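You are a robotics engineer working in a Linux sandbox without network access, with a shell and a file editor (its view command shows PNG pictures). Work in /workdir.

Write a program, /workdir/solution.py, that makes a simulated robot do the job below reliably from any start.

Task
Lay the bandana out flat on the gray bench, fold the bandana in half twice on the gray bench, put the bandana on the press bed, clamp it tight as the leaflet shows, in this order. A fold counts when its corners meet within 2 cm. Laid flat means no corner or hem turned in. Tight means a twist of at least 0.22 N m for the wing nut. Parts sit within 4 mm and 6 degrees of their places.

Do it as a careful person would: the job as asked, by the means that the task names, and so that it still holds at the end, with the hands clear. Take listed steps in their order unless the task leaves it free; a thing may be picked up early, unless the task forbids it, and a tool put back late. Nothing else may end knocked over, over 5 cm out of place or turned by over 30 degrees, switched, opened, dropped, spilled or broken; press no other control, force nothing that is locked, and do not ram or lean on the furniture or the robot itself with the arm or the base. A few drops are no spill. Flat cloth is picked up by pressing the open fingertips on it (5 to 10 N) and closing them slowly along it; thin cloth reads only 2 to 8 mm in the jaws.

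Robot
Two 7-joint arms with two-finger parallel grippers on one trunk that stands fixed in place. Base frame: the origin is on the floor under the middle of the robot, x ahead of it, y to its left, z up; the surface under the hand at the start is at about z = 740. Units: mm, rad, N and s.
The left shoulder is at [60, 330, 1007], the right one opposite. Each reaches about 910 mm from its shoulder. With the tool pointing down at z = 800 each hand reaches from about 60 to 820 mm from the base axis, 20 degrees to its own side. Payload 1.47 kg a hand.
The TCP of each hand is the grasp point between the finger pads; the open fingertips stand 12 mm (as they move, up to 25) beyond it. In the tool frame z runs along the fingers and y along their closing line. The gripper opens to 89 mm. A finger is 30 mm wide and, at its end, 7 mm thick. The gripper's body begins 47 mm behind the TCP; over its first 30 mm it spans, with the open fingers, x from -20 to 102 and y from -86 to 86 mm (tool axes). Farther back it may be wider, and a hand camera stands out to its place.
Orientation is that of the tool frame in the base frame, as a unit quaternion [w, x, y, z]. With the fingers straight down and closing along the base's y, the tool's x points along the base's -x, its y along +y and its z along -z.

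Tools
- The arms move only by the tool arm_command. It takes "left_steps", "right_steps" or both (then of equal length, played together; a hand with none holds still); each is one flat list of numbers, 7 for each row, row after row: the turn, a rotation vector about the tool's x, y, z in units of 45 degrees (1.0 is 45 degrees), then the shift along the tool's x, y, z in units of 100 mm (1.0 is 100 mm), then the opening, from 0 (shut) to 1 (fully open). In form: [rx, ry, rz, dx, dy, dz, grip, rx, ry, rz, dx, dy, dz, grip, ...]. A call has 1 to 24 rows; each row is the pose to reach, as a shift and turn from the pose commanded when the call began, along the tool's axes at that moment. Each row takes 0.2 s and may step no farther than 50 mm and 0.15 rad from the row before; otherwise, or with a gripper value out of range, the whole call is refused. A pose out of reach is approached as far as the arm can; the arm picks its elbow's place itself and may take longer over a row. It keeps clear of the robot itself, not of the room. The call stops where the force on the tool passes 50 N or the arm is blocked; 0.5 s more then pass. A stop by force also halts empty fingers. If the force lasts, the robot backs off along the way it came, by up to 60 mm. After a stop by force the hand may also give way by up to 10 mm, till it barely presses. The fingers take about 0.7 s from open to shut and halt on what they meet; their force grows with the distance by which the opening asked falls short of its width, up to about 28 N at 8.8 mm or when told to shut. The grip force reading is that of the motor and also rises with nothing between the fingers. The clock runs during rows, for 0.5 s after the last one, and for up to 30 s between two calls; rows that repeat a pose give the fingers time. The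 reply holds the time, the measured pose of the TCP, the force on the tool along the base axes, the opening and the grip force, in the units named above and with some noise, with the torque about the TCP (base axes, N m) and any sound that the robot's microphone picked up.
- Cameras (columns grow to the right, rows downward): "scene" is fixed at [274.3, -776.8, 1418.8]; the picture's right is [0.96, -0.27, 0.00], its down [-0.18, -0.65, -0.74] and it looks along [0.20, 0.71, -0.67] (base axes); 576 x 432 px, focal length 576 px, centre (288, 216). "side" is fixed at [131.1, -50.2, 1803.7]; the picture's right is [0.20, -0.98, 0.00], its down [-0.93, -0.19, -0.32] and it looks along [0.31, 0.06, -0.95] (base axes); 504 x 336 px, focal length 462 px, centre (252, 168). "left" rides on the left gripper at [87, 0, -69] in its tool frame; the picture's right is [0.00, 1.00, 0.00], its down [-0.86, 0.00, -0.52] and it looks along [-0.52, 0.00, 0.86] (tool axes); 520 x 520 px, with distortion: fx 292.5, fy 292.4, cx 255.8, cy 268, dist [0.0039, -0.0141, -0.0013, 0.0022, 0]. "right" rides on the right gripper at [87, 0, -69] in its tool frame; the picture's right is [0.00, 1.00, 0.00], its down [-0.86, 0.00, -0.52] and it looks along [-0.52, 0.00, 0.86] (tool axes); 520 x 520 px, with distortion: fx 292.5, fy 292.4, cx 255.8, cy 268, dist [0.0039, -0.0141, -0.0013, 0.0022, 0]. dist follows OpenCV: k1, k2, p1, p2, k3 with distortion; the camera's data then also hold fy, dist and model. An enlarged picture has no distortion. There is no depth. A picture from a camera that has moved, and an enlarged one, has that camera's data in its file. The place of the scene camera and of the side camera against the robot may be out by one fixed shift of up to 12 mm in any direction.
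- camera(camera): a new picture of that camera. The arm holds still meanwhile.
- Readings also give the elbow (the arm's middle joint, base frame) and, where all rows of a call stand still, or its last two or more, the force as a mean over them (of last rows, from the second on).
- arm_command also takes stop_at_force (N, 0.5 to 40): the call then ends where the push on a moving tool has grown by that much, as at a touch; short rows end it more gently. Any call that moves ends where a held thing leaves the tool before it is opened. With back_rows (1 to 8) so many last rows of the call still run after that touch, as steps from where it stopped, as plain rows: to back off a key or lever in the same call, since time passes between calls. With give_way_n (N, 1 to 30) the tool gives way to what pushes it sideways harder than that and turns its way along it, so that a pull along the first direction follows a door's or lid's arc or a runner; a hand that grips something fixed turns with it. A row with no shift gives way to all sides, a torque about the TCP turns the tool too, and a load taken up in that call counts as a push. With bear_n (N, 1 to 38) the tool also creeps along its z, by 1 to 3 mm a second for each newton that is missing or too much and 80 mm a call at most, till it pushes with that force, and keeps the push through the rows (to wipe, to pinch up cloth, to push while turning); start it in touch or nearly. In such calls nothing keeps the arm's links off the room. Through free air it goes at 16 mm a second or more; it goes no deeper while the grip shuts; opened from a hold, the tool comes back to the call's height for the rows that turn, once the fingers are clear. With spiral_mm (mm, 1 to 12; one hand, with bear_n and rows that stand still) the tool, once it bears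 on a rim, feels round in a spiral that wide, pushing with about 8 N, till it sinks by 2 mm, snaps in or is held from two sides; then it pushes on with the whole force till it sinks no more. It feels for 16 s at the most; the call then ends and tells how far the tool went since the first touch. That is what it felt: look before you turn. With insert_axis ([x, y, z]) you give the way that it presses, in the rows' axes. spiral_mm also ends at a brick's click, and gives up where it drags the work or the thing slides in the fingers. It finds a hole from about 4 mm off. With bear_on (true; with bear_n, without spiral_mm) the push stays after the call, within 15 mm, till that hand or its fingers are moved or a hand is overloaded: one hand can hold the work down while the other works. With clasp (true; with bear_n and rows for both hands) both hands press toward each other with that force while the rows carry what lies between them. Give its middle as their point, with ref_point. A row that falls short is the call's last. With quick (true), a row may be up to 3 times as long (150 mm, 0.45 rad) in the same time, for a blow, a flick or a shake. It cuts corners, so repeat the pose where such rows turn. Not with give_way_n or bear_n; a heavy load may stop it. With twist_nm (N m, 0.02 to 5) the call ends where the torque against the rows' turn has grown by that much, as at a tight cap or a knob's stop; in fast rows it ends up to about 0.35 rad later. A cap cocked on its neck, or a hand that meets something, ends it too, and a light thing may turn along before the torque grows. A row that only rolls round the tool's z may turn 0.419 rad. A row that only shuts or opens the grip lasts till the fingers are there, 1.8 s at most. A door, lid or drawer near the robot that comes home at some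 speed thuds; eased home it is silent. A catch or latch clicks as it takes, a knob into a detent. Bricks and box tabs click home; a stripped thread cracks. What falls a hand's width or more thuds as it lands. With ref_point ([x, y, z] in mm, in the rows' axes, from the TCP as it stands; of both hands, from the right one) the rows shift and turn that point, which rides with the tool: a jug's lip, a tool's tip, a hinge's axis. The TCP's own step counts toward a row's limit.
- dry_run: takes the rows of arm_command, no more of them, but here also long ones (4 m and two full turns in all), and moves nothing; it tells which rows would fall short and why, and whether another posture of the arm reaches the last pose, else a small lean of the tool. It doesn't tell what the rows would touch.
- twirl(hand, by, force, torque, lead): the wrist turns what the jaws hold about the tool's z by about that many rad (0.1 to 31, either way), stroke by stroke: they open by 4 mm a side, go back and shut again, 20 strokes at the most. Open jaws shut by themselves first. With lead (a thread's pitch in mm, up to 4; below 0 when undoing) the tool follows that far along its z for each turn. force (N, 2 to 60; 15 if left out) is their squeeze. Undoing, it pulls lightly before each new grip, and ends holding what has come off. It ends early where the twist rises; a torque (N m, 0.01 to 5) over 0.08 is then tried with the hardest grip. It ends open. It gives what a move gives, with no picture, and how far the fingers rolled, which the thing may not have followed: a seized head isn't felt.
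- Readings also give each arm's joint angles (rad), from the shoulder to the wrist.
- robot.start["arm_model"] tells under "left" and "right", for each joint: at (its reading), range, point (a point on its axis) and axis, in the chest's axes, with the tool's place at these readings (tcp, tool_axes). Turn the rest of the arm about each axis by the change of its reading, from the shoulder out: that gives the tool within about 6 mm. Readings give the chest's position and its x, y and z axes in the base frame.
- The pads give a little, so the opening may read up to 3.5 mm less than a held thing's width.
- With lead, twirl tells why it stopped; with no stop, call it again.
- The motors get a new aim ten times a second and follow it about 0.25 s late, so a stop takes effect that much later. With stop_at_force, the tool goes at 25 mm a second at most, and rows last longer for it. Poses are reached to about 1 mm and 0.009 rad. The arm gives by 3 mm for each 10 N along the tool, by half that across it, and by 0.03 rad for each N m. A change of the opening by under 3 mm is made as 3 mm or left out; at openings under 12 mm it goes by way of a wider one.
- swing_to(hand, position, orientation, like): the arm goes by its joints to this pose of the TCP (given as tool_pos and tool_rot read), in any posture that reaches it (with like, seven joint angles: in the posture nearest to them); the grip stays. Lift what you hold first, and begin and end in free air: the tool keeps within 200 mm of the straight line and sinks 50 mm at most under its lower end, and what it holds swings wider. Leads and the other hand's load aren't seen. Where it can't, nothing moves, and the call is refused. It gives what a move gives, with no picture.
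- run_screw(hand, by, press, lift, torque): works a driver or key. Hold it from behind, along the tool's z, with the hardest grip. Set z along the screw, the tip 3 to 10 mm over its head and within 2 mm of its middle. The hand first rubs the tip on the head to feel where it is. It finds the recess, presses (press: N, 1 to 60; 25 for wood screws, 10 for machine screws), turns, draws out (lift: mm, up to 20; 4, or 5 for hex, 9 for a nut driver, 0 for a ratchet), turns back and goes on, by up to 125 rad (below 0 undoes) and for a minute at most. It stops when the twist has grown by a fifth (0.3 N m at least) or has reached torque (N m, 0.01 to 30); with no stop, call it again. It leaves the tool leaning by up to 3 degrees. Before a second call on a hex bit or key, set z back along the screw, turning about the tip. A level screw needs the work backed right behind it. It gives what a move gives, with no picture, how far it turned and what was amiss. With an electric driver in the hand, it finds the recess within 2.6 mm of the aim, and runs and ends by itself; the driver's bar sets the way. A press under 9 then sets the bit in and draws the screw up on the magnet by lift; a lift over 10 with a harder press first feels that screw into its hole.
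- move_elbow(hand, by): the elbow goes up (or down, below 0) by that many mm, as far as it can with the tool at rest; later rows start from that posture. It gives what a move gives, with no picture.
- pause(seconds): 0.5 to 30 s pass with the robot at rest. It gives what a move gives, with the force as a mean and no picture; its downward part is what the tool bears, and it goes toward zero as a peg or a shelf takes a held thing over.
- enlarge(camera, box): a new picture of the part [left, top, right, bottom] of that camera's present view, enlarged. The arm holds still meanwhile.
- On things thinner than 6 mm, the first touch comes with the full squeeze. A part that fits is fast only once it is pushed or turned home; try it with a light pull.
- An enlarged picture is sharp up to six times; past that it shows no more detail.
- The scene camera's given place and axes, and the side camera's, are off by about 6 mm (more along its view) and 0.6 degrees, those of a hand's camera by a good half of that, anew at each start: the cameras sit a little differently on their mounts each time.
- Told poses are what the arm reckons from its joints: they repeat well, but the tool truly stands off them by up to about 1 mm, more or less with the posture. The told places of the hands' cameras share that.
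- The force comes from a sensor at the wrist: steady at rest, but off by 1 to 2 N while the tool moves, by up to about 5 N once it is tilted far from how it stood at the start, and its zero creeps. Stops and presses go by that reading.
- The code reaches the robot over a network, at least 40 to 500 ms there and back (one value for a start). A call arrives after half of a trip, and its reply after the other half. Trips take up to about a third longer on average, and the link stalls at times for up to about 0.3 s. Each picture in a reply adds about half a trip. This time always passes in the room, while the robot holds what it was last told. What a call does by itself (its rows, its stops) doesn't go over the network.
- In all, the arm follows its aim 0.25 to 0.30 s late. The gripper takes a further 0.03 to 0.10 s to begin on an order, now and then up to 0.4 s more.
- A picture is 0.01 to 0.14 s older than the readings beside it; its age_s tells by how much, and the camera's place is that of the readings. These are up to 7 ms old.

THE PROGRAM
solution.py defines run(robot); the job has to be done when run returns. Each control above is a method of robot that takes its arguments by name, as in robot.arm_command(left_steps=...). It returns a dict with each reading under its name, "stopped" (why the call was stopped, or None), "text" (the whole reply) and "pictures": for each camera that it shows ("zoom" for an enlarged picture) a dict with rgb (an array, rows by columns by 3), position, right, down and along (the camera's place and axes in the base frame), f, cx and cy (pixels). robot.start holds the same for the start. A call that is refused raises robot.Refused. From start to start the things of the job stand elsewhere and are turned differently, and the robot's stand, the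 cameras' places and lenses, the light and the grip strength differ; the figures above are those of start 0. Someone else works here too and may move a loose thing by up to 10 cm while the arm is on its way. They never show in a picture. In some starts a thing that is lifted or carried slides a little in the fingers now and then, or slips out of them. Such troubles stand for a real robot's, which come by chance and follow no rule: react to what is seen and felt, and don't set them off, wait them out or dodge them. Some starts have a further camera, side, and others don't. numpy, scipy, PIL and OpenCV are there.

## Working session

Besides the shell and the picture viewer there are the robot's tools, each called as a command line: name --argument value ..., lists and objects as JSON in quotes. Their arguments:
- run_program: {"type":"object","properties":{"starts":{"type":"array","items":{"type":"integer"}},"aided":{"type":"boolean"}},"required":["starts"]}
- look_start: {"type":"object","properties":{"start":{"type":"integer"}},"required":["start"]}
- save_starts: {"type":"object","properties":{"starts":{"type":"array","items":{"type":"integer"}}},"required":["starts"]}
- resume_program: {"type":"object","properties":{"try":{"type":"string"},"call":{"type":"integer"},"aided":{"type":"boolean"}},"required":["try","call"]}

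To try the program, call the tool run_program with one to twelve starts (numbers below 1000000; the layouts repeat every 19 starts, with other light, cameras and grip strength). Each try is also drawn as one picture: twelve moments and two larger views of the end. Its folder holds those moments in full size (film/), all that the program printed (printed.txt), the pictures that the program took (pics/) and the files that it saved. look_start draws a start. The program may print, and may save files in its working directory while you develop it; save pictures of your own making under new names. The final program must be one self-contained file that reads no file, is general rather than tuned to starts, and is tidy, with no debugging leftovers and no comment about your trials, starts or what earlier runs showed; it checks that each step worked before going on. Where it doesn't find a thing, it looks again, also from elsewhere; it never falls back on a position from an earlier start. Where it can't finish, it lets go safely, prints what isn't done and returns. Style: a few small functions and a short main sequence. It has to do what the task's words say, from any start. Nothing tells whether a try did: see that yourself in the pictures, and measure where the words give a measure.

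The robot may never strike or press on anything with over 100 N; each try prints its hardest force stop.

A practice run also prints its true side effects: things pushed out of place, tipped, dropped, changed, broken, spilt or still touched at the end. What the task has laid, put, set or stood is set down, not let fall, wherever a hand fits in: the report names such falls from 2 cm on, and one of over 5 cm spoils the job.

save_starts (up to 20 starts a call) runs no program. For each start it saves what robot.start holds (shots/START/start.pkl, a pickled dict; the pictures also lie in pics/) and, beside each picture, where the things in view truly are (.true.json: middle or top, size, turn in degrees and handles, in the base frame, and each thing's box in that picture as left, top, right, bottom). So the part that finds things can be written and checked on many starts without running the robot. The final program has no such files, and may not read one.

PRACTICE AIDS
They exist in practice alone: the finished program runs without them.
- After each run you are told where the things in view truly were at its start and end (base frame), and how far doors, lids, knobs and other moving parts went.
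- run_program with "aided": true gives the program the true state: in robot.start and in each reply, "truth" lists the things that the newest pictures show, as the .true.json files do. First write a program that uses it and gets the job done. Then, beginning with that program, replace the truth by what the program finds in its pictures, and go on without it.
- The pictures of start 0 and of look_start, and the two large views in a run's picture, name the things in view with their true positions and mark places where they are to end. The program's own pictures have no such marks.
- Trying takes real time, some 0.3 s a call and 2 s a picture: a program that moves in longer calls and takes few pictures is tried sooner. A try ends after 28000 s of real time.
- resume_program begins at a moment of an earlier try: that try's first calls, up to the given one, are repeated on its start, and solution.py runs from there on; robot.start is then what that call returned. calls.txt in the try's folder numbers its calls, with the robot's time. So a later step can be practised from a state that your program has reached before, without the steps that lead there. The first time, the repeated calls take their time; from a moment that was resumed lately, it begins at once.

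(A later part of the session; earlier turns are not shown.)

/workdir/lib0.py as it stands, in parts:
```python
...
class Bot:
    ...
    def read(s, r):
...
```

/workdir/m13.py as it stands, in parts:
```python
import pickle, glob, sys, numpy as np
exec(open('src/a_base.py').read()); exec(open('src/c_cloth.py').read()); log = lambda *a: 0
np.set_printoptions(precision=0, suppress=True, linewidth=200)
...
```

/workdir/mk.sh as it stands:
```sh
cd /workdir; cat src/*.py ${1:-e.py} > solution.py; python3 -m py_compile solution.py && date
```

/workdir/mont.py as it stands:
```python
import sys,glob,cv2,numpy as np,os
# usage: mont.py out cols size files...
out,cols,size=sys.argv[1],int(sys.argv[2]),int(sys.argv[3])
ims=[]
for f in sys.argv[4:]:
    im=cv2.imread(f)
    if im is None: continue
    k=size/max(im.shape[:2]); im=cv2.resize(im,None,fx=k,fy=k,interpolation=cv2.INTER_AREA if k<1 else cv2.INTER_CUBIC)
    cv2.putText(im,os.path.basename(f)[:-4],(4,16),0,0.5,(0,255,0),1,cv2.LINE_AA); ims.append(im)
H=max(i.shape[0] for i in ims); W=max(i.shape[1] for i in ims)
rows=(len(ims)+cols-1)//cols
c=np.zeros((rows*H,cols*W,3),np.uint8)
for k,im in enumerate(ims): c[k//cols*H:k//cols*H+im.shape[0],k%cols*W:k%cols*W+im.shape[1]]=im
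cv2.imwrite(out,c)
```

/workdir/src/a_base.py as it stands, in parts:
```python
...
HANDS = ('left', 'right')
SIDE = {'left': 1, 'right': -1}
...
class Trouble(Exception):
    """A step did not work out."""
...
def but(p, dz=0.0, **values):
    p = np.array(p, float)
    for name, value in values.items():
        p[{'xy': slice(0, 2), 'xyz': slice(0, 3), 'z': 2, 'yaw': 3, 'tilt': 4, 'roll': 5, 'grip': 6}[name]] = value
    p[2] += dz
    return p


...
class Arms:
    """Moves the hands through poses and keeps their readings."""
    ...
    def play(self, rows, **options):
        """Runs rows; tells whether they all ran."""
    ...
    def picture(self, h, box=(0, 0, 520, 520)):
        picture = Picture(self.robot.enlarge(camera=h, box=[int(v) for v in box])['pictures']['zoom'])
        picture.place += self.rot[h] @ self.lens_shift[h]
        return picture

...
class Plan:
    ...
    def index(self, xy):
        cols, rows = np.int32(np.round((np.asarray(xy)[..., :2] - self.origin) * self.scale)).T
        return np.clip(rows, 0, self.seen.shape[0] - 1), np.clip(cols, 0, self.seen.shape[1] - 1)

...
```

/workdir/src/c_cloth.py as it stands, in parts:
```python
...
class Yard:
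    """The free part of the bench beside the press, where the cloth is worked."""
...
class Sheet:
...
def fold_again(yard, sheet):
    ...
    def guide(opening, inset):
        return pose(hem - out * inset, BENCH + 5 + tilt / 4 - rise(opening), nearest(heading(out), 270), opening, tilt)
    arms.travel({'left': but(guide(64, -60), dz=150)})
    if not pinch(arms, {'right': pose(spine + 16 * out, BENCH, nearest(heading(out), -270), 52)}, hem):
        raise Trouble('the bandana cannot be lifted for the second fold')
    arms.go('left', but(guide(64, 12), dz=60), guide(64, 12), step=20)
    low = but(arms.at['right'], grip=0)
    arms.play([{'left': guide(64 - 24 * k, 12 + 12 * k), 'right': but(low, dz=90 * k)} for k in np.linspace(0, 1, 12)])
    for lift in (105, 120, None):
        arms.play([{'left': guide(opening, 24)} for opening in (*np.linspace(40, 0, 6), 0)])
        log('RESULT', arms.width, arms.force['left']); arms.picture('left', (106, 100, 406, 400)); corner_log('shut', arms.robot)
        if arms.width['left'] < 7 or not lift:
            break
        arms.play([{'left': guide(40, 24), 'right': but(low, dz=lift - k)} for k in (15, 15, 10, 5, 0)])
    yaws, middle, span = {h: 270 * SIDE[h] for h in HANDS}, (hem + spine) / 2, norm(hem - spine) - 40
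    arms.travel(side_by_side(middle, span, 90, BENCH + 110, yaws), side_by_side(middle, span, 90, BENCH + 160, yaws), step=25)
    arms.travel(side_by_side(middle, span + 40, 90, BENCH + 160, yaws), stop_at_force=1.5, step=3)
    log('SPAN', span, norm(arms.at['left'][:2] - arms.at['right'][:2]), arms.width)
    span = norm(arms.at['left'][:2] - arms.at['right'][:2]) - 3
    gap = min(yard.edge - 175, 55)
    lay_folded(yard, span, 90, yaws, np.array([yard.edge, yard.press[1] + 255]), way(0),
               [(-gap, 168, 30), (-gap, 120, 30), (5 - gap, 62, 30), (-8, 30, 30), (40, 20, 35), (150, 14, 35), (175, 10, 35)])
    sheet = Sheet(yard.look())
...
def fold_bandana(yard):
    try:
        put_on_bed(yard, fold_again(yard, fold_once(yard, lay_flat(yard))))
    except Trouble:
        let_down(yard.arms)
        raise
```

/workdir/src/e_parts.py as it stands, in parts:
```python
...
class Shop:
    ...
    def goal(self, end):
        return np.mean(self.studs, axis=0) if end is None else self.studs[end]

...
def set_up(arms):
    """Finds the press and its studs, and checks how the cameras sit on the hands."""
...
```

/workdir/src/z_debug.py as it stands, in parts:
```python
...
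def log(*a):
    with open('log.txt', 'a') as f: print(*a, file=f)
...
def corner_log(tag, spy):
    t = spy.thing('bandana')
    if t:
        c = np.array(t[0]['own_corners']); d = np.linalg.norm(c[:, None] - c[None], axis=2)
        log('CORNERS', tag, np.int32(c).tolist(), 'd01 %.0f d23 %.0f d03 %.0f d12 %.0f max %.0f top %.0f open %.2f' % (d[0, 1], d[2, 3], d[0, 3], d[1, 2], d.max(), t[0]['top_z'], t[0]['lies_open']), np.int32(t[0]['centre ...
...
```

```bash
cd /workdir && cat > e.py <<'E'
CAP = 2900; VAR = {}
def job(robot):
    arms = Arms(robot); n = int(robot.start['left_tool_pos'][2] * 10)
    VAR.update(P=n % 3); log('VAR', n, VAR)
    shop = set_up(arms)
    fold_bandana(Yard(arms, shop.goal(None)))
E
./mk.sh; cat src/d_see.py; cat src/e_parts.py | head -c 22000
```

```text
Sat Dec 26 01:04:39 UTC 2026


# ---------------------------------------------------------------- seeing the parts

def circle(diameter):
    return diameter / 2 * np.exp(2j * np.pi * np.linspace(0, 1, 49))


def mirrored(*points):
    line = np.array([complex(x, y) for x, y in points])
    return [line, line.conj()]


LYING = [*mirrored((-7.5, 8), (-5.6, 13), (5, 18.9), (8.4, 18.2), (9.9, 16.6), (9.7, 12), (8.4, 10.8), (1, 7.2)),
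         *mirrored((-10.5, 0), (-10.5, 8), (1, 8), (1, 0))]
STANDING = [circle(16), circle(9), *mirrored((1.6, 7.5), (1.6, 20), (-1.6, 20), (-1.6, 7.5))]
TOPPLED = [circle(16), circle(8), *mirrored((0, 8), (0, 13), (5, 19))]
# Outlines from above, as lines in the complex plane; a lying nut's wings point along the real axis.
SHAPES = {'stud': [[circle(6), circle(8)]], 'peg': [[circle(11.2), circle(13.4)]], 'hole': [[circle(8.2), circle(9.4)]],
          'collar': [[circle(21), circle(8.4)]], 'washer': [[circle(23), circle(8.8)]], 'puck': [[circle(36.4), circle(13.6)]],
          'plate': [mirrored((-153, 0), (-153, 13), (-61, 13), (0, 63), (61, 13), (153, 13), (153, 0))],
          'bar': [mirrored((-156, 0), (-156, 14), (156, 14), (156, 0))], 'nut': [LYING, STANDING, TOPPLED],
          'wings': [STANDING]}
TURNS = {'nut': range(0, 360, 6), 'wings': range(0, 180, 4), 'plate': range(-90, 90, 2), 'bar': range(-90, 90, 2)}


def edge_field(plan, blur):
    """Direction of the edges, as a doubled angle, and how distinct they are."""
    smooth = cv2.GaussianBlur(np.log(plan.rgb.clip(0, 255) + 20), (0, 0), blur)
    slope = cv2.Sobel(smooth, cv2.CV_32F, 1, 0) + 1j * cv2.Sobel(smooth, cv2.CV_32F, 0, 1)
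    power, inside = (abs(slope) ** 2).sum(axis=2), morph(plan.seen, cv2.MORPH_ERODE, 11)
    field = -(slope ** 2).sum(axis=2) / (power + 12 * np.median(power[inside]) + 1e-3) * inside
    return np.float32(np.dstack([field.real, field.imag]))


def stencil(lines, factor):
    half = int(max(abs(line).max() for line in lines) * abs(factor)) + 2
    kernel, total = np.zeros((2 * half + 1, 2 * half + 1), complex), 0
    for line in lines:
        steps = np.diff(line * factor)
        points = (line[:-1] * factor + steps * np.linspace(0, 1, 200)[:, None]) + half * (1 + 1j)
        np.add.at(kernel, (np.int32(points.imag + 0.5), np.int32(points.real + 0.5)), steps ** 2 / abs(steps) / 200)
        total += abs(steps).sum()
    return np.float32(np.dstack([kernel.real, kernel.imag]) / total)


class Match:
    """The best fit of a kind of part in a plan."""

    def __init__(self, plan, kind, allowed=1.0, sizes=(1.0,)):
        field, self.score = edge_field(plan, 0.5 + 0.25 * plan.scale), -1.0
        for shape in SHAPES[kind]:
            for angle in TURNS.get(kind, [0]):
                for size in sizes:
                    kernel = stencil(shape, plan.scale * size * np.exp(1j * np.radians(angle)))
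                    padded = cv2.copyMakeBorder(field, *4 * [len(kernel) // 2], cv2.BORDER_CONSTANT)
                    scores = cv2.GaussianBlur(cv2.matchTemplate(padded, kernel, cv2.TM_CCORR), (0, 0), 0.25 * plan.scale) * allowed
                    scores *= 0.85 if shape is TOPPLED else 1
                    _, score, _, pixel = cv2.minMaxLoc(scores)
                    if score > self.score:
                        self.score, self.xy, self.shape, self.angle, self.size = score, plan.xy(pixel), shape, angle, size

    def is_post(self, plan):
        """The board's empty posts are round like a nut, but have no dark hole."""
        reach = np.linalg.norm(plan.grid - self.xy, axis=2)
        return self.shape is not LYING and plan.light[reach < 2.5].mean() > 0.9 * np.median(plan.light[(reach > 10) & (reach < 16)])


# ---------------------------------------------------------------- handling the parts

# Width between the jaws, height of the face that is looked at, and how high the fingertips grip over what the part lies on.
PARTS = {'collar': (22, 6, 0), 'plate': (14, 14, 1), 'puck': (38, 18, 2), 'bar': (28, 16, 3), 'washer': (24, 2, -5.5), 'nut': (16, 8, 0.5)}
LONG = ('plate', 'bar')
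POSTS = {'collar': 6, 'washer': 8}          # how high the parts board holds them
CORNER = 14.6                               # from the middle of a fingertip to its corner
# Where to look, from the middle of the press: the parts board and all round it, the free bench, and the press.
TILES = [(x, y) for x in (-130, 50, 230) for y in (570, 730, 890)] + [(x, y) for x in (-120, 70) for y in (400, 230, 60, -110)]
WIDE_TILES = [(0, 820), (0, 650), (0, 480), (0, 280), (0, 0)]


def square(xy, z, half):
    return [[xy[0] + a * half, xy[1] + b * half, z] for a in (-1, 1) for b in (-1, 1)]


def likely(plan, kind):
    """Where a plan has the colour of a kind of part."""
    if kind == 'collar':
        return cv2.blur(plan.light, (25, 25)) < 0.75 * cv2.blur(plan.light, (81, 81))
    if kind in ('washer', 'nut'):
        return plan.seen
    wood = plan.warmth > np.median(plan.warmth[plan.seen]) + 0.15
    return morph(morph(wood, cv2.MORPH_CLOSE, int(25 * plan.scale) | 1), cv2.MORPH_ERODE, int((50 if kind == 'plate' else 8) * plan.scale) | 1)


class Shop:
    """Finds the press's parts and moves them: the left hand fetches them to a spot between the arms, the right one mounts them."""

    def __init__(self, arms, press):
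        self.arms, self.press = arms, press
        self.spot = np.array([min(press[0] - 30, 470), press[1] + 260])
        self.studs, self.mounted, self.posts = [], [], []
        self.busy, self.under, self.top = None, 0.0, BED

    def rest(self, h):
        return pose(self.press + [-40, 195 + 455 * SIDE[h]], 900, 135 * SIDE[h] + 45, 40)

    def hop(self, h, goal, clear=820.0):
        """Goes up, across on the robot's side of the leaflet, and down, while the other hand makes room."""
        arms, other = self.arms, HANDS[h == 'left']
        legs = self.route(h, goal, clear)
        if self.busy != h:
            away = self.route(other, self.rest(other), 880)
            legs = away[:-2] + [{**leg, **away[-1]} for leg in legs]
        self.busy = h
        if not arms.travel(*legs, turn=7):
            raise Trouble('a hand was stopped on its way')
        arms.straighten()

    def route(self, h, goal, clear):
        now, lane = self.arms.at[h], self.press[0] - 10
        z = max(now[2], goal[2], clear)
        legs = [but(now, z=z), but(goal, z=z), goal]
        if abs(now[1] - goal[1]) > 120 or abs(now[3] - goal[3]) > 30 and max(now[0], goal[0]) > lane + 160:
            legs[1:1] = [but(p, xy=[min(p[0], lane), p[1]]) for p in legs[:2]]
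        return [{h: p} for p, before in zip(legs, [now + 2] + legs) if norm(p - before) > 1 or p is goal]

    def facing(self, h, xy, z):
        """The yaw from which a hand looks at a place."""
        yaws = (180, 270) if h == 'left' else (-90, -180)
        return min(yaws, key=lambda y: abs(self.arms.chain[h].leaning(pose(xy + 110 * way(y), z, y, 0))[4:6]).sum())

    def closer(self, h, kind, xy, z, yaw=None):
        """Fits a part's outline from straight above; None if it is not there."""
        winged = kind in ('nut', 'wings')
        for _ in range(3):
            turn = self.facing(h, xy, z + 66) if yaw is None else yaw
            self.hop(h, pose(xy + 87 * way(turn), z + 66, turn, 40), 845 if xy[1] < self.press[1] + 120 else 0)
            plan = Plan(self.arms.close_up(h, square(xy, z, 32), 0), xy, 38, z, 3 if winged else 6)
            match = Match(plan, kind, sizes=(0.955, 1.005) if winged else (0.96, 1.0, 1.04))
            match.plan, match.z = plan, z
            log('CLOSER', h, kind, '%.2f' % match.score, match.xy, 'off %.1f' % norm(match.xy - xy), match.angle, [s is match.shape for s in SHAPES[kind]].index(True), match.size)
            if match.score < (0.36 if winged else 0.55) or kind == 'nut' and match.is_post(plan):
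                return None
            if norm(match.xy - xy) < (11 if winged else 7) or yaw is not None:
                return match
            xy = match.xy

    def calibrate(self, h, kind, xy, z):
        """Looks at a round thing from opposite sides, which shows how the camera sits on the hand; returns its place."""
        for _ in range(3):
            views = [self.closer(h, kind, xy, z, yaw * SIDE[h]) for yaw in ((90, 270) if h == 'left' else (270, 90))]
            if all(views) and norm(views[0].xy - views[1].xy) < 24:
                xy = (views[0].xy + views[1].xy) / 2
                self.arms.lens_shift[h] += self.arms.rot[h].T @ np.r_[xy - views[1].xy, 0]
                log('CALIBRATED', h, xy, self.arms.lens_shift[h])
                return xy
        raise Trouble('a camera could not be checked')

    def calibrate_left(self):
        collar = self.search('collar', self.press + [-85, 685])[1]
        self.calibrate('left', 'collar', collar.xy, collar.z)

    def examine(self, h, kind, xy, angle=0.0, floor=BENCH):
        """A close look at a part that lies about here; a long part is placed by its two holes."""
        z = floor + PARTS[kind][1]
        if kind not in LONG:
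            return self.closer(h, kind, xy, z)
        ends = []
        for s in (-1, 1):
            ends.append(self.closer(h, 'hole', xy + s * STUDS_APART / 2 * way(angle), z))
            if not ends[-1]:
                return None
        if abs(norm(ends[1].xy - ends[0].xy) - STUDS_APART) < 5:
            ends[0].xy, ends[0].angle = (ends[0].xy + ends[1].xy) / 2, heading(ends[1].xy - ends[0].xy)
            return ends[0]

    def scan(self, h, kind, xy):
        """Looks for a part round a place."""
        long, rel = kind in LONG, xy - self.press
        floor = BENCH + ((4 if kind == 'nut' else 12) if rel[1] > 480 else 0 if rel[1] > 120 else 16)
        z, half = floor + PARTS[kind][1], 280 if long else 125
        self.hop(h, view_pose(xy, 430, 270 * SIDE[h], 40) if long else view_pose(xy, 330, self.facing(h, xy, 960), 40))
        plan = Plan(self.arms.close_up(h, square(xy, z, half - 5), 0), xy, half, z, 0.4 if long else 1.6)
        x, y = np.moveaxis(plan.grid - self.press, 2, 0)
        allowed = likely(plan, kind) & (x > -212) & ((x < 185) | (y > 480) | (y < 0))
        for place in self.mounted * (not long):
            allowed &= np.linalg.norm(plan.grid - place, axis=2) > 22
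        for _ in range(5 if kind == 'nut' else 3):
            match = Match(plan, kind, allowed)
            log('TILE', kind, rel, '%.2f' % match.score, match.xy, match.angle)
            if match.score < (0.3 if kind == 'nut' else 0.36):
                return None
            detail = plan if long else Plan(self.arms.close_up(h, square(match.xy, z, 30), 0), match.xy, 34, z, 3)
            check = match if long else Match(detail, kind)
            log('CHECK', '%.2f' % check.score)
            if check.score > 0.38 and not check.is_post(detail) if kind == 'nut' else check.score > 0.48:
                return self.examine(h, kind, match.xy, match.angle, floor)
            allowed &= np.linalg.norm(plan.grid - match.xy, axis=2) > 15

    def search(self, kind, hint):
        """Looks for a part where it is expected and then ever farther off; returns the hand that found it, and the part."""
        tiles = sorted(self.press + (WIDE_TILES if kind in LONG else TILES), key=lambda xy: norm(xy - hint))
        for xy in [np.clip(hint, self.press + [-130, -110], self.press + [230 if hint[1] > self.press[1] + 560 else 70, 890]), *tiles, *tiles[:4]]:
            h = HANDS[int(xy[1] < self.press[1] + 200)]
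            part = self.scan(h, kind, xy)
            if part:
                return h, part
        raise Missing('no %s is to be seen' % kind)

    def free_grip(self, h, kind, part, tried):
        """The place and yaw at which the open fingers find the most room beside a part."""
        arms, width = self.arms, 44 if kind == 'nut' else PARTS[kind][0]
        if kind in LONG:
            return pose(part.xy, part.z, nearest(part.angle, 180 * SIDE[h]), width + 14)
        plan, (low, high), options = part.plan, arms.yaw_range(h, part.xy), []
        clutter = abs(np.log(plan.light / np.median(plan.light[plan.seen]))) * 0.7 + abs(plan.warmth - np.median(plan.warmth[plan.seen]))
        finger = np.array([[a, s * (width / 2 + b)] for a in np.linspace(-16, 16, 9) for b in (2, 7, 13) for s in (-1, 1)])
        usual = 270 if part.xy[0] > self.press[0] + 130 and kind == 'nut' else 180
        for yaw in (y * SIDE[h] for y in range(90, 315, 15) if low < y * SIDE[h] < high):
            p = pose(part.xy, part.z, yaw, width + 12)
            index = plan.index(part.xy + finger @ [way(yaw), way(yaw + 90)])
            cost = 20 * np.maximum(clutter[index] * plan.seen[index] - 0.3, 0).mean() + abs(arms.chain[h].leaning(p)[5]) / 3
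            options.append((cost + abs(abs(yaw) - usual) / 150 + sum(abs(nearest(yaw, y) - y) < 40 for y in tried), p))
        return min(options, key=lambda o: o[0])[1]

    def pick(self, h, kind, grip, height=20.0, post=0.0):
        """Feels for what the part lies on, grips it and lifts it."""
        arms, (width, _, over) = self.arms, PARTS[kind]
        grip = arms.chain[h].leaning(grip)
        upright, aslant = way(abs(grip[4]))
        self.hop(h, but(grip, dz=height), grip[2] + 45)
        arms.touch(h, height + 35, step=2.5)
        floor = arms.at[h][2] - CORNER * aslant + rise(grip[6]) * upright - 1
        post *= floor > BENCH + 5
        p = but(grip, z=floor + max(post + over, 0) + CORNER * aslant + 0.7 - rise(width) * upright)
        arms.play([{h: but(p, grip=w)} for w in (grip[6], grip[6], grip[6] - 5, grip[6] - 10, 0, 0)])
        log('PICK', h, kind, 'floor %.1f' % floor, arms.at[h], arms.width[h], arms.force[h])
        self.check_hold(h, kind)
        self.under = arms.at[h][2] + 0.1 * arms.force[h][2] - floor - post + PARTS[kind][1] * (kind == 'plate')
        if post:
            self.posts.append(np.r_[grip[:2] - CORNER * axes(grip)[:2, 0] * (aslant > 0), floor + post])
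        arms.go(h, but(arms.at[h], dz=10), but(arms.at[h], dz=16 if kind == 'nut' else 36), step=13)
        self.check_hold(h, kind)
        if kind == 'nut' and arms.force[h][2] < -2.2:
            self.mounted.append(grip[:2])
            self.let_off(h, 18)
            raise Trouble('what was gripped is too heavy for a nut')

    def check_hold(self, h, kind):
        width = self.arms.width[h]
        if not (12 < width < 44 if kind == 'nut' else abs(width - PARTS[kind][0]) < 3):
            raise Trouble('the %s is not in the hand' % kind)

    def let_off(self, h, depth=0.0):
        """Lowers whatever the hand holds till it stands, and lets go."""
        arms = self.arms
        if depth and arms.width[h] > 1:
            arms.touch(h, depth, step=2.5)
        width, p = arms.width[h], arms.at[h]
        arms.play([{h: but(p, grip=width + more, dz=dz)} for more, dz in ((4, 0), (12, 0), (12, 0), (12, 10), (12, 40))])

    def carry(self, h, place, yaw):
        """Takes what the hand holds to a place, low but clear of the studs or the parts board, and sets it down."""
        (low, high), y = self.arms.yaw_range(h, place), self.arms.at[h][1] - self.press[1]
        clear = STUD_TOP + 30 if y < 120 else BENCH + 30 if y > 470 else BENCH
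        self.hop(h, pose(place, BENCH + self.under + 12, np.clip(yaw, low + 10, high - 10), 0), clear + self.under)
        self.let_off(h, 30)

    def stand_up(self, nut, yaw):
        """Takes a lying nut by its wing tips and tips the hand till the nut stands."""
        arms, upright = self.arms, pose(self.spot, BENCH + 60, 70, 0)
        self.pick('left', 'nut', pose(nut.xy + 9 * way(nut.angle), nut.z, yaw, 50), 5)
        arms.go('left', but(arms.at['left'], z=upright[2]), upright, but(upright, tilt=-72), but(upright, tilt=-72, z=BENCH + 32), turn=7)
        self.let_off('left', 22)
        arms.go('left', but(upright, dz=30, grip=arms.at['left'][6]), turn=7)

    def bring(self, kind, hint, place, tried):
        """Finds a part and sets it down at a place on the free bench, a nut standing."""
        h, part = self.search(kind, hint)
        grip = self.free_grip(h, kind, part, tried)
        tried.append(grip[3])
        self.pick(h, kind, grip, post=POSTS.get(kind, 0) * (len(tried) == 1))
        self.carry(h, place, 180 * SIDE[h] if kind in LONG else grip[3] + (nearest(-70 - part.angle, 0, 360) if kind == 'nut' else 0))
        nut = kind == 'nut' and self.examine('left', kind, place)
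        if nut and nut.shape is not STANDING:
            low, high = self.arms.yaw_range('left', nut.xy)
            yaw = nearest(nut.angle + 180, (low + high) / 2, 360)
            if low < yaw < high:
                self.stand_up(nut, yaw)

    def recover(self, kind):
        """Sets down what a hand may still hold; returns where that hand is."""
        arms, h = self.arms, self.busy
        try:
            self.check_hold(h, kind)
            if arms.at[h][6] > 0:
                raise Trouble('the hand is open')
            self.carry(h, self.spot if arms.at[h][1] < self.press[1] + 120 else arms.at[h][:2], arms.at[h][3])
        except Trouble:
            self.let_off(h)
        return arms.at[h][:2].copy()

    def find_studs(self):
        """Looks at both studs anew, as the press shifts easily."""
        for anew in (False, True):
            views = [self.closer('right', 'stud', xy, STUD_TOP) for xy in (persist(find_press, self.arms) if anew else self.studs)]
            if all(views) and abs(norm(views[0].xy - views[1].xy) - STUDS_APART) < 2:
                self.studs = [view.xy for view in views]
            if any(views):
                break
        log('STUDS', self.studs)

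    def goal(self, end):
        return np.mean(self.studs, axis=0) if end is None else self.studs[end]

    def sits(self, kind, end, seat):
        """Whether a part is in its place on the press: rings are looked at, the rest is felt and pressed home."""
        if end is not None:
            ring = self.closer('right', kind, self.goal(end), seat + PARTS[kind][1])
            return bool(ring) and norm(ring.xy - self.goal(end)) < 3
        top = seat + PARTS[kind][1] * (2 if kind == 'plate' else 1)
        self.hop('right', pose(self.goal(end), top + 25, -180, 0), 860)
        self.arms.touch('right', 32, 10)
        log('FELT', kind, top, self.arms.at['right'][2])
        self.top = self.arms.at['right'][2]
        return -3 < self.top - top < (9 if kind == 'plate' else 3.5)

    def fit(self, kind, hint, end=None, seat=None, place=None, there=False):
        """Has a part brought and, given a seat, mounts it on a stud or between them; after a miss or a slip it starts over."""
        place, hint, tried, upset = self.spot if place is None else place, self.press + hint, [], False
        for _ in range(16):
            try:
                if upset:
                    hint, upset = self.recover(kind), False
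                    there = norm(hint - place) < 25
                    if seat and hint[1] < self.press[1] + 120 and self.sits(kind, end, seat):
                        break
                if kind == 'washer':
                    reach_over(self, hint, end, seat, tried)
                else:
                    if not there:
                        self.bring(kind, hint, place, tried)
                    if not seat:
                        return
                    there, hint = False, place
                    part = self.examine('right', kind, place, floor=BENCH + 3 * (kind == 'nut'))
                    if not part or kind == 'nut' and part.shape is not STANDING:
                        continue
                    (start_nut if kind == 'nut' else slip_on)(self, kind, part, end, seat)
                if kind == 'nut' or self.sits(kind, end, seat):
                    break
                log('NOT SITTING')
                self.find_studs()
                hint = self.goal(end)
            except Trouble as trouble:
                log('RECOVER', trouble, self.busy, self.arms.at[self.busy], self.arms.width[self.busy])
                upset = True
        else:
            raise Missing('the %s could not be mounted' % kind)
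        self.mounted.append(self.goal(end))
        if kind != 'nut':
            self.find_studs()



# ---------------------------------------------------------------- building the press

PECKS = [np.zeros(2)] * 2 + [radius * way(angle + 45 * radius) for radius in (1, 2) for angle in (0, 180, 90, 270)]


def lower_on(shop, h, kind, aim, top, seat):
    """Lowers the held part over its pins, pecking round for the hole, and lets go."""
    arms = shop.arms
    for k, offset in enumerate(PECKS):
        shop.hop(h, but(aim, xy=aim[:2] + offset, z=top + shop.under + 3, yaw=aim[3] + 0.25 * (k % 3 - 1) * (k > 1)), 0 if k else STUD_TOP + shop.under + 8)
        torque = arms.torque[h]
        stuck = arms.touch(h, 9, 4 if kind == 'washer' else 6, 1.5) or norm((arms.torque[h] - torque)[:2]) > 0.08 and kind in LONG
        log('PECK', kind, k, stuck, arms.at[h][:2] - aim[:2], '%.1f' % (arms.at[h][2] - shop.under - top), arms.force[h], (arms.torque[h] - torque).round(2).tolist(), arms.width[h])
        shop.check_hold(h, kind)
        if stuck and (kind in LONG or arms.at[h][2] - shop.under > top - 4):
            continue
        if kind != 'washer':
            if not arms.touch(h, max(arms.at[h][2] - shop.under - seat - 4, 0.5), 6, 4.0):
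                arms.touch(h, 9, 8, 1.5)
            log('SEAT', kind, '%.1f %.1f' % (seat, arms.at[h][2] - shop.under), arms.force[h], arms.torque[h], arms.width[h])
            shop.check_hold(h, kind)
        if kind == 'washer' or arms.at[h][2] - shop.under < seat + 10:
            return shop.let_off(h)
    raise Trouble('the %s does not go on' % kind)


def slip_on(shop, kind, part, end, seat):
    """The right hand picks a part up and mounts it; the plate's peg is gripped lengthwise, so that the plate cannot see-saw."""
    across = 90 * (kind == 'plate')
    yaw = heading(shop.studs[1] - shop.studs[0]) - 180 + across if end is None else -90
    shop.pick('right', kind, pose(part.xy, part.z, nearest(part.angle + across, yaw) if kind in LONG else yaw, PARTS[kind][0] + 10), 18 if across else 3)
    lower_on(shop, 'right', kind, pose(shop.goal(end), 0, yaw, 0), seat + 14 if kind == 'puck' else STUD_TOP, seat)


def slanted(arms, xy, z, grip):
    """The pose in which the left hand points far out from its shoulder and has the low corners of its fingers at this place."""
    p = pose(xy, z, heading(xy - arms.chain['left'].shoulder[:2]) + 180, grip, -48)
    return but(p, xyz=p[:3] + CORNER * axes(p)[:, 0])


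def lift_washer(shop, h, part, tried):
    """A washer that lies flat bears only the lightest squeeze; it is taken back to a post, or nearer to one."""
    arms, grip = shop.arms, shop.free_grip(h, 'washer', part, tried[-2:])
    opening, post = (23.4, 22.7)[len(tried) % 2], shop.posts[-1] if h == 'left' and shop.posts else np.r_[shop.spot, BENCH]
    tried.append(grip[3])
    shop.hop(h, but(grip, dz=8, grip=29), grip[2] + 45)
    arms.touch(h, 45, step=2)
    arms.play([{h: but(arms.at[h], grip=w)} for w in 4 * [29] + 3 * [opening]], bear_n=5)
    arms.go(h, but(arms.at[h], dz=8), step=4)
    log('SOFT', h, opening, arms.width[h], arms.reply[h + '_finger_force'])
    if arms.width[h] > opening + 0.2:
        shop.hop(h, pose(post, post[2] + 8, grip[3], opening), max(arms.at[h][2] + 18, 775))
        arms.go(h, but(arms.at[h], z=post[2] + 0.5), step=2)
    arms.grip(h, 29, 29)


def reach_over(shop, hint, end, seat, tried):
    """Washers are too thin to be handed on, so the left hand takes one from its post to the stud, aiming by eye."""
    arms, stud = shop.arms, shop.goal(end)
    h, part = shop.search('washer', hint)
    post = next((p[2] - BENCH - 8 for p in shop.posts if norm(p[:2] - part.xy) < 4), 0 if tried else POSTS['washer'])
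    if h == 'right' or not post:
        lift_washer(shop, h, part, tried)
        raise Trouble('the washer was not on a post')
    tried.append(180)
    arms.go('left', but(arms.at['left'], z=840))
    arms.swing('left', slanted(arms, part.xy, 820, 34))
    shop.pick('left', 'washer', slanted(arms, part.xy, part.z, 34), 5, post)
    held = stud - 24 * unit(stud - arms.chain['left'].shoulder[:2])
    for xy, z in ((shop.press + [0, 260], 860), (held, 860)):
        arms.swing('left', slanted(arms, xy, z, 0))
        shop.check_hold('left', 'washer')
    arms.go('left', but(arms.at['left'], z=STUD_TOP + shop.under + 10))
    z = arms.at['left'][2] - shop.under + 2
    picture = arms.close_up('left', square(held, z, 18) + square(stud, STUD_TOP, 10), 0)
    ring, pin = Match(Plan(picture, held, 20, z, 6), 'washer', sizes=(0.96, 1, 1.04)), Match(Plan(picture, stud, 12, STUD_TOP, 6), 'stud', sizes=(0.96, 1.04))
    log('AIM', '%.2f %.2f' % (ring.score, pin.score), ring.xy - held, pin.xy - stud, ring.size, arms.at['left'])
    shift = pin.xy - ring.xy if min(ring.score, pin.score) > 0.4 else stud - held
    lower_on(shop, 'left', 'washer', but(arms.at['left'], xy=arms.at['left'][:2] + shift), STUD_TOP, seat)
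    arms.go('left', but(arms.at['left'], z=880))
    arms.swing('left', slanted(arms, shop.press + [0, 260], 880, 40))
    arms.swing('left', shop.rest('left'))


def turn_nut(arms, strokes, torque, step, sinking):
    """Turns the nut between the open fingers by half turns; tells whether its twist reached the torque."""
    turn, back = [(0, 1, 0, 22), (0, 1, 0, 0), (180, step, 0, 0)], [(0, 1, sinking, 22), (0, 1, 0, 48), (-180, 23, 0, 48)]
    for k in range(strokes):
        if not (arms.twist('right', turn + back, twist_nm=torque) if step > 20 else arms.twist('right', turn, twist_nm=torq
```

```bash
cd /workdir && cat src/e_parts.py | tail -c +22001; cat tab.py; cat flat_mont.py; cat fake.py | head -50
```

```text
ue) and arms.twist('right', back)):
            log('STOPPED', k, arms.at['right'], arms.force['right'], arms.torque['right'].round(3).tolist(), arms.width['right'], arms.reply['stopped'])
            break
    else:
        k = None
    arms.play([{'right': but(arms.at['right'], grip=w, dz=dz)} for w, dz in ((max(22, arms.at['right'][6]), 0), (48, 0), (48, 0), (48, 35))])
    return k is not None


def start_nut(shop, kind, nut, end, seat):
    """Picks a standing nut up, starts it on a stud and runs it down to just over its seat."""
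    arms = shop.arms
    shop.pick('right', kind, pose(nut.xy, nut.z, nearest(nut.angle + 90, -110), 28), 12)
    shop.hop('right', pose(shop.goal(end), STUD_TOP + shop.under + 3, -40, 0), STUD_TOP + shop.under + 10)
    arms.touch('right', 12, 3, 1.0)
    log('NUT touch', arms.at['right'], shop.under, arms.force['right'])
    arms.twist('right', [(0, 1, 0, 0)] * 4 + [(250, 15, 0, 0)], bear_n=4, twist_nm=0.15)
    log('NUT first', arms.at['right'], arms.force['right'], arms.torque['right'], arms.reply['stopped'])
    shop.check_hold('right', kind)
    if arms.at['right'][2] - shop.under > STUD_TOP - 4:
        raise Trouble('the nut does not go on')
    arms.twist('right', [(0, 1, -1, 22), (0, 1, 0, 48), (-180, 23, 0, 48)])
    turn_nut(arms, int((STUD_TOP - 8 - seat) / PITCH * 2), 0.12, 23, PITCH / 2)


def tighten(shop, end, seat, torque):
    """Looks how a nut's wings stand, and turns it on till it resists with a torque."""
    nut = shop.closer('right', 'wings', shop.goal(end), seat + 12)
    if not nut or norm(nut.xy - shop.goal(end)) > 6:
        raise Trouble('a nut is not on its stud')
    grip = pose((nut.xy + shop.goal(end)) / 2, seat + 2.5, nearest(nut.angle + 90, -110), 48)
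    shop.hop('right', grip, 860)
    if not turn_nut(shop.arms, 14, torque, 9, 0):
        raise Trouble('a nut does not get tight')


def set_up(arms):
    """Finds the press and its studs, and checks how the cameras sit on the hands."""
    for h in HANDS:
        arms.swing(h, pose((420, 300 * SIDE[h]), 1050, 180 * SIDE[h], WIDE))
    studs = persist(find_press, arms)
    shop = Shop(arms, np.mean(studs, axis=0))
    shop.studs = [persist(shop.calibrate, 'right', 'stud', xy, STUD_TOP) for xy in studs]
    persist(shop.calibrate_left)
    arms.go('left', but(arms.at['left'], z=900))
    shop.busy = None
    return shop


def build_press(shop):
    """Collars, plate, puck, bar, washers and nuts, in the leaflet's order; the nuts are tightened in turn."""
    press = shop.press
    shop.fit('plate', [0, 615])
    for end in (0, 1):
        shop.fit('collar', [0, 685], end, BED, press + [-130, 180])
    shop.fit('plate', [0, 260], None, BED + 7, there=True)
    shop.fit('puck', [-125, 555], None, shop.top - 14)
    shop.fit('bar', [0, 750], None, shop.top + 0.5)
    for end in (0, 1):
        shop.fit('washer', [115, 555], end, shop.top)
    shop.sits('bar', None, shop.top - 16)
    seat = shop.top + 2
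    for end, hint in enumerate(([-130, 650], [230, 650])):
        shop.fit('nut', hint, end, seat)
    for end, torque in ((1, 0.1), (0, 0.3), (1, 0.3), (0, 0.3)):
        persist(tighten, shop, end, seat, torque)
import sys,re,glob,os
n=sys.argv[1] if len(sys.argv)>1 else sorted({d.split('/')[1].split('_')[0] for d in glob.glob('runs/*')})[-1]
for d in sorted(glob.glob(f'runs/{n}_*'),key=lambda s:int(s.split('start')[1])):
    if not os.path.exists(d+'/log.txt'): continue
    out=[];clock=0;looks=0
    for l in open(d+'/log.txt'):
        m=re.match(r'\d+ \w+ ([\d.]+) ',l)
        if m: clock=float(m.group(1))
        if l.startswith('VAR'): out.append(l.strip().split(' ',2)[2])
        if l.startswith('CORNERS'):
            tag=l.split()[1]
            if tag=='look': looks+=1; continue
            v=[int(x) for x in re.findall(r'(?:d\d\d|max) (\d+)',l)]
            if tag=='fold1': out.append('looks %d t%d f1 %s'%(looks,clock,sorted(v[:4])[:2])); looks=0
            elif tag in('fold2','dressed','towed','bed') or tag.startswith('x'): out.append('%s %d'%(tag,v[4]))
        if l.startswith('RESULT'): out.append('w'+'/'.join(re.findall(r"': ([\d.]+)",l)))
        if l.startswith('SPAN'): out.append('sp %.0f>%.0f'%tuple(map(float,l.split()[1:3])))
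        if l.startswith('TROUBLE'): out.append(l.strip()[:50])
    print(d.split('start')[1],'|',' | '.join(out),'| end t%d'%clock)
import sys,glob,re,pickle,cv2,numpy as np
# rows: starts; columns: looks with area>0.7 up to the flat one
rows=[]
for pat in sys.argv[2:]:
  for d in sorted(glob.glob('runs/'+pat),key=lambda s:int(s.split('start')[1])):
    ims=[]
    for f in sorted(glob.glob(d+'/c[0-9]*.pkl')):
        o,t=pickle.load(open(f,'rb')); a=cv2.contourArea(np.float32(o))/330**2
        if a>0.72:
            im=cv2.resize(cv2.imread(f[:-3]+'png'),(int(sys.argv[1]),)*2,interpolation=cv2.INTER_AREA); cv2.putText(im,d[5:].replace('_start','/')+' '+f[-7:-4],(2,14),0,0.5,(0,255,0),1); ims.append(im)
    rows+=ims
n=1900//int(sys.argv[1]); rows+= [rows[0]*0]*(-len(rows)%n)
cv2.imwrite('v/a.png',np.vstack([np.hstack(rows[i:i+n]) for i in range(0,len(rows),n)]))
# kinematic stand-in for the robot, to check motion code offline
import pickle, numpy as np
from scipy.spatial.transform import Rotation as Rot
class Fake:
    class Refused(Exception): pass
    def __init__(s, i=0):
        s.start = pickle.load(open(f'/workdir/shots/{i}/start.pkl','rb')); s.r = {k:v for k,v in s.start.items() if k!='pictures'}; s.r['pictures']={}; s.trace=[]
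    def arm_command(s, **kw):
        for h in ('left','right'):
            if h+'_steps' not in kw: continue
            rows=np.array(kw[h+'_steps']).reshape(-1,7); assert 1<=len(rows)<=24
            k=3 if kw.get('quick') else 1
            d=np.diff(np.vstack([np.zeros(7),rows]),axis=0)
            Rs=Rot.from_rotvec(np.vstack([np.zeros(3),rows[:,:3]*np.pi/4])); da=(Rs[:-1].inv()*Rs[1:]).as_rotvec()
            bad=(np.linalg.norm(da,axis=1)>0.15*k)&~((np.linalg.norm(da[:,:2],axis=1)<1e-3)&(abs(da[:,2])<0.419))
            if np.linalg.norm(d[:,3:6],axis=1).max()>0.5*k or bad.any(): raise s.Refused(f'step {np.linalg.norm(d[:,3:6],axis=1).max()} {np.linalg.norm(da,axis=1).max()}')
            w,x,y,z=s.r[h+'_tool_rot']; R=Rot.from_quat([x,y,z,w])
            s.r[h+'_tool_pos']=list(np.array(s.r[h+'_tool_pos'])+R.apply(rows[-1,3:6]*100)); q=(R*Rs[-1]).as_quat(); s.r[h+'_tool_rot']=[q[3],*q[:3]]; s.r[h+'_width']=rows[-1,6]*89
        s.r['clock']+=len(rows)*.2+.7
        return dict(s.r)
    def swing_to(s, hand, position, orientation, like=None):
        s.r[hand+'_tool_pos']=position; s.r[hand+'_tool_rot']=orientation; return dict(s.r)
    def enlarge(s, camera, box): return {'pictures':{'zoom':s.start['pictures'][camera]},'text':''}
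```

```bash
cd /workdir && python3 tab.py 036; python3 tab.py 035; grep -h -B1 -A3 RESULT runs/036_*/log.txt | grep -E "RESULT|pic" | head -40
```

```text
32 | {'order': 'ACBA'} | looks 6 t215 f1 [7, 30] | w4.3/3.5 | sp 127>151 | xA 27 | xC 28 | xB 29 | fold2 27 | end t328
33 | {'order': 'ABCA'} | looks 9 t332 f1 [2, 11] | w3.2/5.2 | end t369
34 | {'order': 'ACBA'} | looks 7 t268 f1 [3, 7] | w0.0/2.9 | sp 129>169 | xA 39 | end t326
35 | {'order': 'ABCA'} | looks 4 t144 f1 [3, 21] | w11.2/3.1 | w1.9/3.1 | sp 128>158 | xA 38 | xB 57 | xC 67 | fold2 38 | bed 27 | end t279
36 | {'order': 'BCAB'} | looks 6 t234 f1 [7, 15] | w3.2/3.2 | sp 131>153 | xB 17 | xC 25 | xA 13 | fold2 15 | end t345
37 | {'order': 'BCAB'} | end t347
38 | {'order': 'BCAB'} | looks 4 t176 f1 [4, 15] | w2.8/2.8 | sp 129>151 | xB 37 | xC 31 | xA 26 | fold2 37 | end t304
39 | {'order': 'BCAB'} | end t378
40 | {'order': 'ACBA'} | end t400
43 | {'order': 'ACBA'} | looks 4 t142 f1 [6, 8] | w3.2/3.2 | sp 125>151 | xA 26 | xC 21 | xB 25 | fold2 20 | bed 28 | end t263
46 | {'order': 'ACBA'} | end t344
50 | {'order': 'ABCA'} | end t367
19 | {'tilt': 20} | looks 12 t484 f1 [4, 4] | w3.1/3.6 | sp 130>153 | fold2 17 | dressed 16 | towed 14 | bed 14 | end t595
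20 | {'tilt': 0} | looks 5 t261 f1 [6, 9] | w2.3/3.1 | sp 130>152 | fold2 17 | dressed 18 | towed 22 | bed 21 | end t847
21 | {'tilt': 20} | looks 5 t254 f1 [4, 5] | w3.1/2.9 | sp 131>152 | fold2 12 | dressed 12 | towed 12 | bed 12 | end t839
22 | {'tilt': 20} | looks 7 t298 f1 [3, 3] | w3.2/2.9 | sp 129>148 | fold2 21 | dressed 18 | towed 12 | bed 12 | end t916
23 | {'tilt': 0} | looks 7 t325 f1 [4, 7] | w3.0/2.7 | sp 129>153 | fold2 55 | dressed 52 | towed 13 | bed 14 | end t852
24 | {'tilt': 0} | looks 4 t233 f1 [4, 6] | w3.6/2.9 | sp 127>143 | fold2 55 | dressed 55 | towed 56 | bed 56 | end t869
25 | {'tilt': 0} | looks 7 t338 f1 [5, 5] | w2.9/2.9 | sp 131>151 | fold2 33 | dressed 30 | towed 23 | bed 21 | end t760
26 | {'tilt': 20} | looks 7 t307 f1 [7, 9] | w2.9/2.9 | sp 128>149 | fold2 44 | dressed 43 | towed 11 | bed 11 | end t754
27 | {'tilt': 20} | looks 8 t347 f1 [5, 5] | w3.3/2.9 | sp 130>154 | fold2 12 | dressed 13 | towed 14 | bed 14 | end t756
28 | {'tilt': 20} | looks 4 t205 f1 [5, 8] | w3.2/3.2 | sp 128>151 | fold2 35 | dressed 31 | towed 24 | bed 24 | end t886
30 | {'tilt': 0} | end t556
31 | {'tilt': 20} | looks 8 t334 f1 [2, 7] | w12.3/3.2 | w2.9/3.2 | sp 130>161 | fold2 31 | TROUBLE the folded bandana cannot be gripped | end t516
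RESULT {'left': 4.3, 'right': 3.5} [ 0.3 -0.1  0.5]
87 pic l
RESULT {'left': 3.2, 'right': 5.2} [-0.4  0.5  0.9]
121 pic l
RESULT {'left': 0.0, 'right': 2.9} [-0.7  0.4 -0.6]
104 pic l
RESULT {'left': 11.2, 'right': 3.1} [-0.2  0.3  0. ]
66 pic l
RESULT {'left': 1.9, 'right': 3.1} [ 0.1  0.  -0.2]
69 pic l
RESULT {'left': 3.2, 'right': 3.2} [-0.1  0.   0.1]
86 pic l
RESULT {'left': 2.8, 'right': 2.8} [0.1 0.1 0.4]
65 pic l
RESULT {'left': 3.2, 'right': 3.2} [ 0.5  0.  -0.2]
65 pic l
```

```bash
cd /workdir && python3 mont.py v/a.png 4 400 runs/036_start34/p104.png runs/036_start35/p066.png runs/036_start35/p069.png runs/036_start36/p086.png runs/036_start32/p087.png runs/036_start38/p065.png runs/036_start43/p065.png runs/036_start33/p121.png; sed -n '/CORNERS fold1/,/SPAN/p' runs/036_start34/log.txt | cut -c1-260
```

```text
CORNERS fold1 [[626, 61, 745], [293, 55, 741], [292, 62, 743], [624, 61, 747]] d01 333 d23 332 d03 3 d12 7 max 334 top 754 open 0.52 [458 -18 742]
97 arm_c 273.7 1886s  l[469.1, 138.1, 916.8] F[-1.1, 0.8, -0.2] T0.04 w64.0 q[-0.1 -0.2  1.6] e1303 
98 arm_c 276.6 1893s  r[466.9, -83.3, 782.1] F[0.0, 0.2, 0.3] T-0.01 w51.7 q[0.4 0.5 2.3] e1263 
99 arm_c 278.0 1902s {'stop_at_force': 8} r[467.2, -83.7, 766.3] F[0.0, 0.0, 0.3] T-0.01 w51.7 q[0.4 0.5 2.4] e1257 
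100 arm_c 281.9 1942s {'bear_n': 6} r[467.6, -82.8, 765.9] F[-1.2, -0.4, 6.2] T0.0 w2.9 q[0.4 0.5 2.4] e1256 
PINCH 0 [(52, 2.9, [-0.0, -0.0])]
101 arm_c 284.4 1965s  l[468.9, 65.2, 768.3] F[-0.9, 0.3, -0.3] T0.04 w64.0 q[ 0.4 -0.1  1.4] e1263 
102 arm_c 287.5 2001s  l[467.6, 53.6, 770.3] F[-0.8, 0.5, -0.2] T0.04 w40.1 q[ 0.4 -0.1  1.4] e1263 r[467.2, -83.8, 853.2] F[0.4, 0.3, 0.1] T0.01 w2.9 q[0.2 0.6 2.2] e1285 
103 arm_c 309.2 2169s  l[468.3, 53.7, 773.3] F[-0.7, 0.4, -0.6] T0.04 w0.0 q[ 0.3 -0.1  1.4] e1264 
RESULT {'left': 0.0, 'right': 2.9} [-0.7  0.4 -0.6]
104 pic l
CORNERS shut [[585, 21, 751], [356, 29, 741], [358, 33, 743], [569, 23, 747]] d01 229 d23 211 d03 17 d12 5 max 229 top 848 open 0.31 [464 -41 774]
105 arm_c 311.6 2199s  l[467.3, 50.0, 926.4] F[-0.4, 0.3, -0.3] T0.0 w0.0 q[ 0.1 -0.3  2.1] e1291 r[467.7, -79.3, 924.2] F[0.3, -0.1, 0.2] T0.0 w2.9 q[0.1 0.6 2.2] e1294 
106 arm_c 313.8 2218s {'stop_at_force': 1.5} l[468.2, 69.4, 924.3] F[-0.4, 0.0, -0.4] T0.01 w0.0 q[ 0.1 -0.3  2.1] e1293 r[467.2, -99.9, 925.4] F[0.1, 0.0, 0.3] T0.0 w2.9 q[0.  0.6 2.1] e1296 
SPAN 128.8105286660992 168.91536007543414 {'left': 0.0, 'right': 2.9}
```

View /workdir/v/a.png

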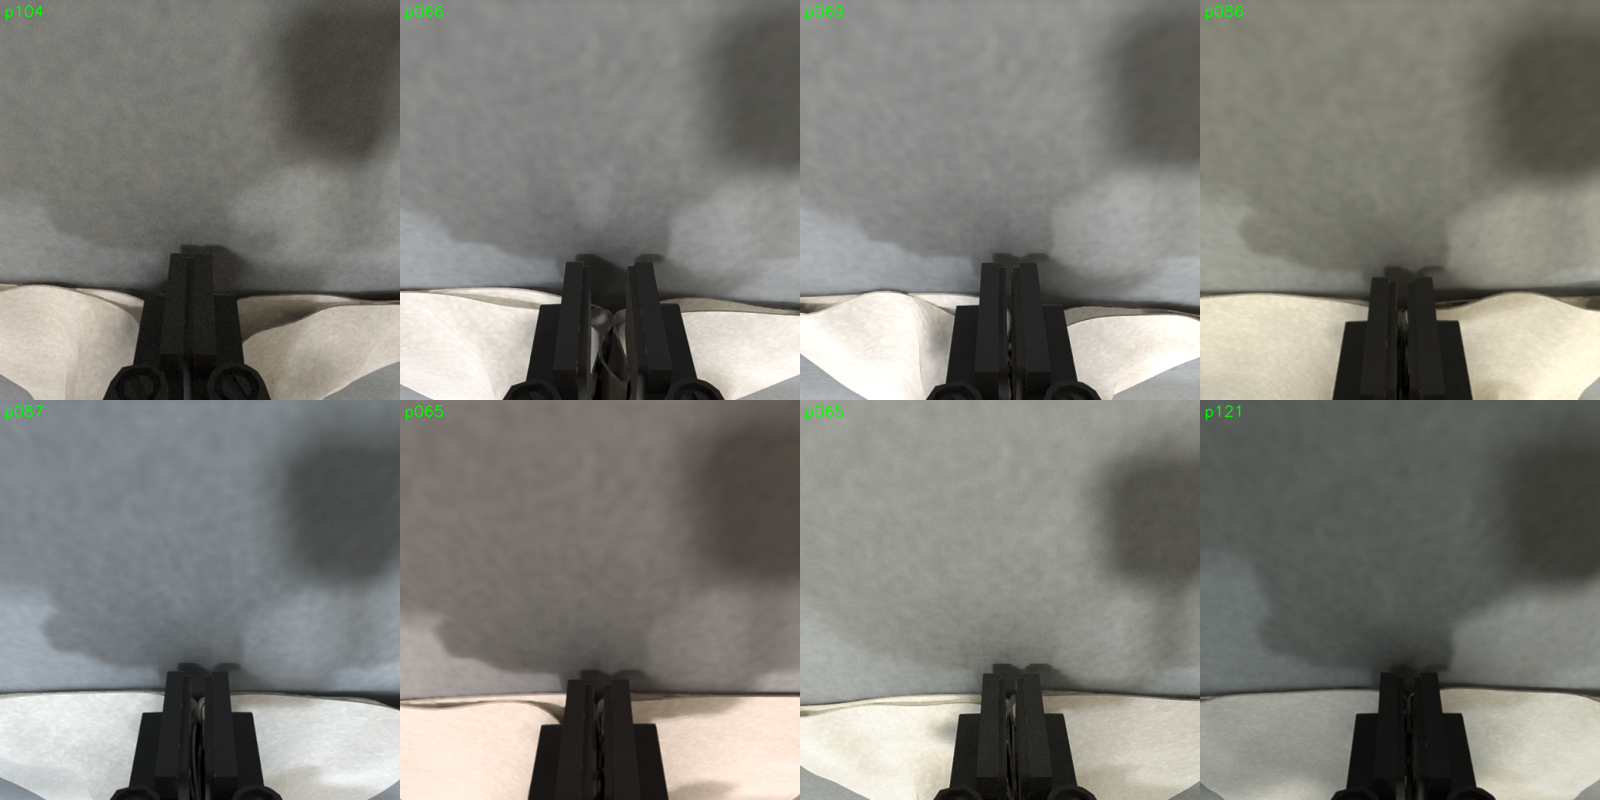

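```bash
cd /workdir && python3 - <<'E'
p='src/c_cloth.py'; s=open(p).read()
old=s[s.index("    for lift in (105, 120, None):"):s.index("    yaws, middle, span = {h: 270 * SIDE[h] for h in HANDS}, (hem + spine) / 2")]
new='''    inset = 24
    for lift in (105, 120, None):
        arms.play([{'left': guide(opening, inset)} for opening in (*np.linspace(40, 0, 6), 0)])
        log('RESULT', arms.width, arms.force['left']); arms.picture('left', (106, 100, 406, 400)); corner_log('shut', arms.robot)
        if 2.3 < arms.width['left'] < 7:
            break
        if not lift:
            raise Trouble('the hems cannot be gripped for the second fold')
        inset += 10 * (arms.width['left'] < 7)
        arms.play([{'left': guide(40, inset - k), 'right': but(low, dz=lift - 1.5 * k)} for k in (10, 10, 10, 5, 0)])
'''
s=s.replace(old,new); open(p,'w').write(s)
E
./mk.sh
```

```text
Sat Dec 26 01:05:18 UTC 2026
```

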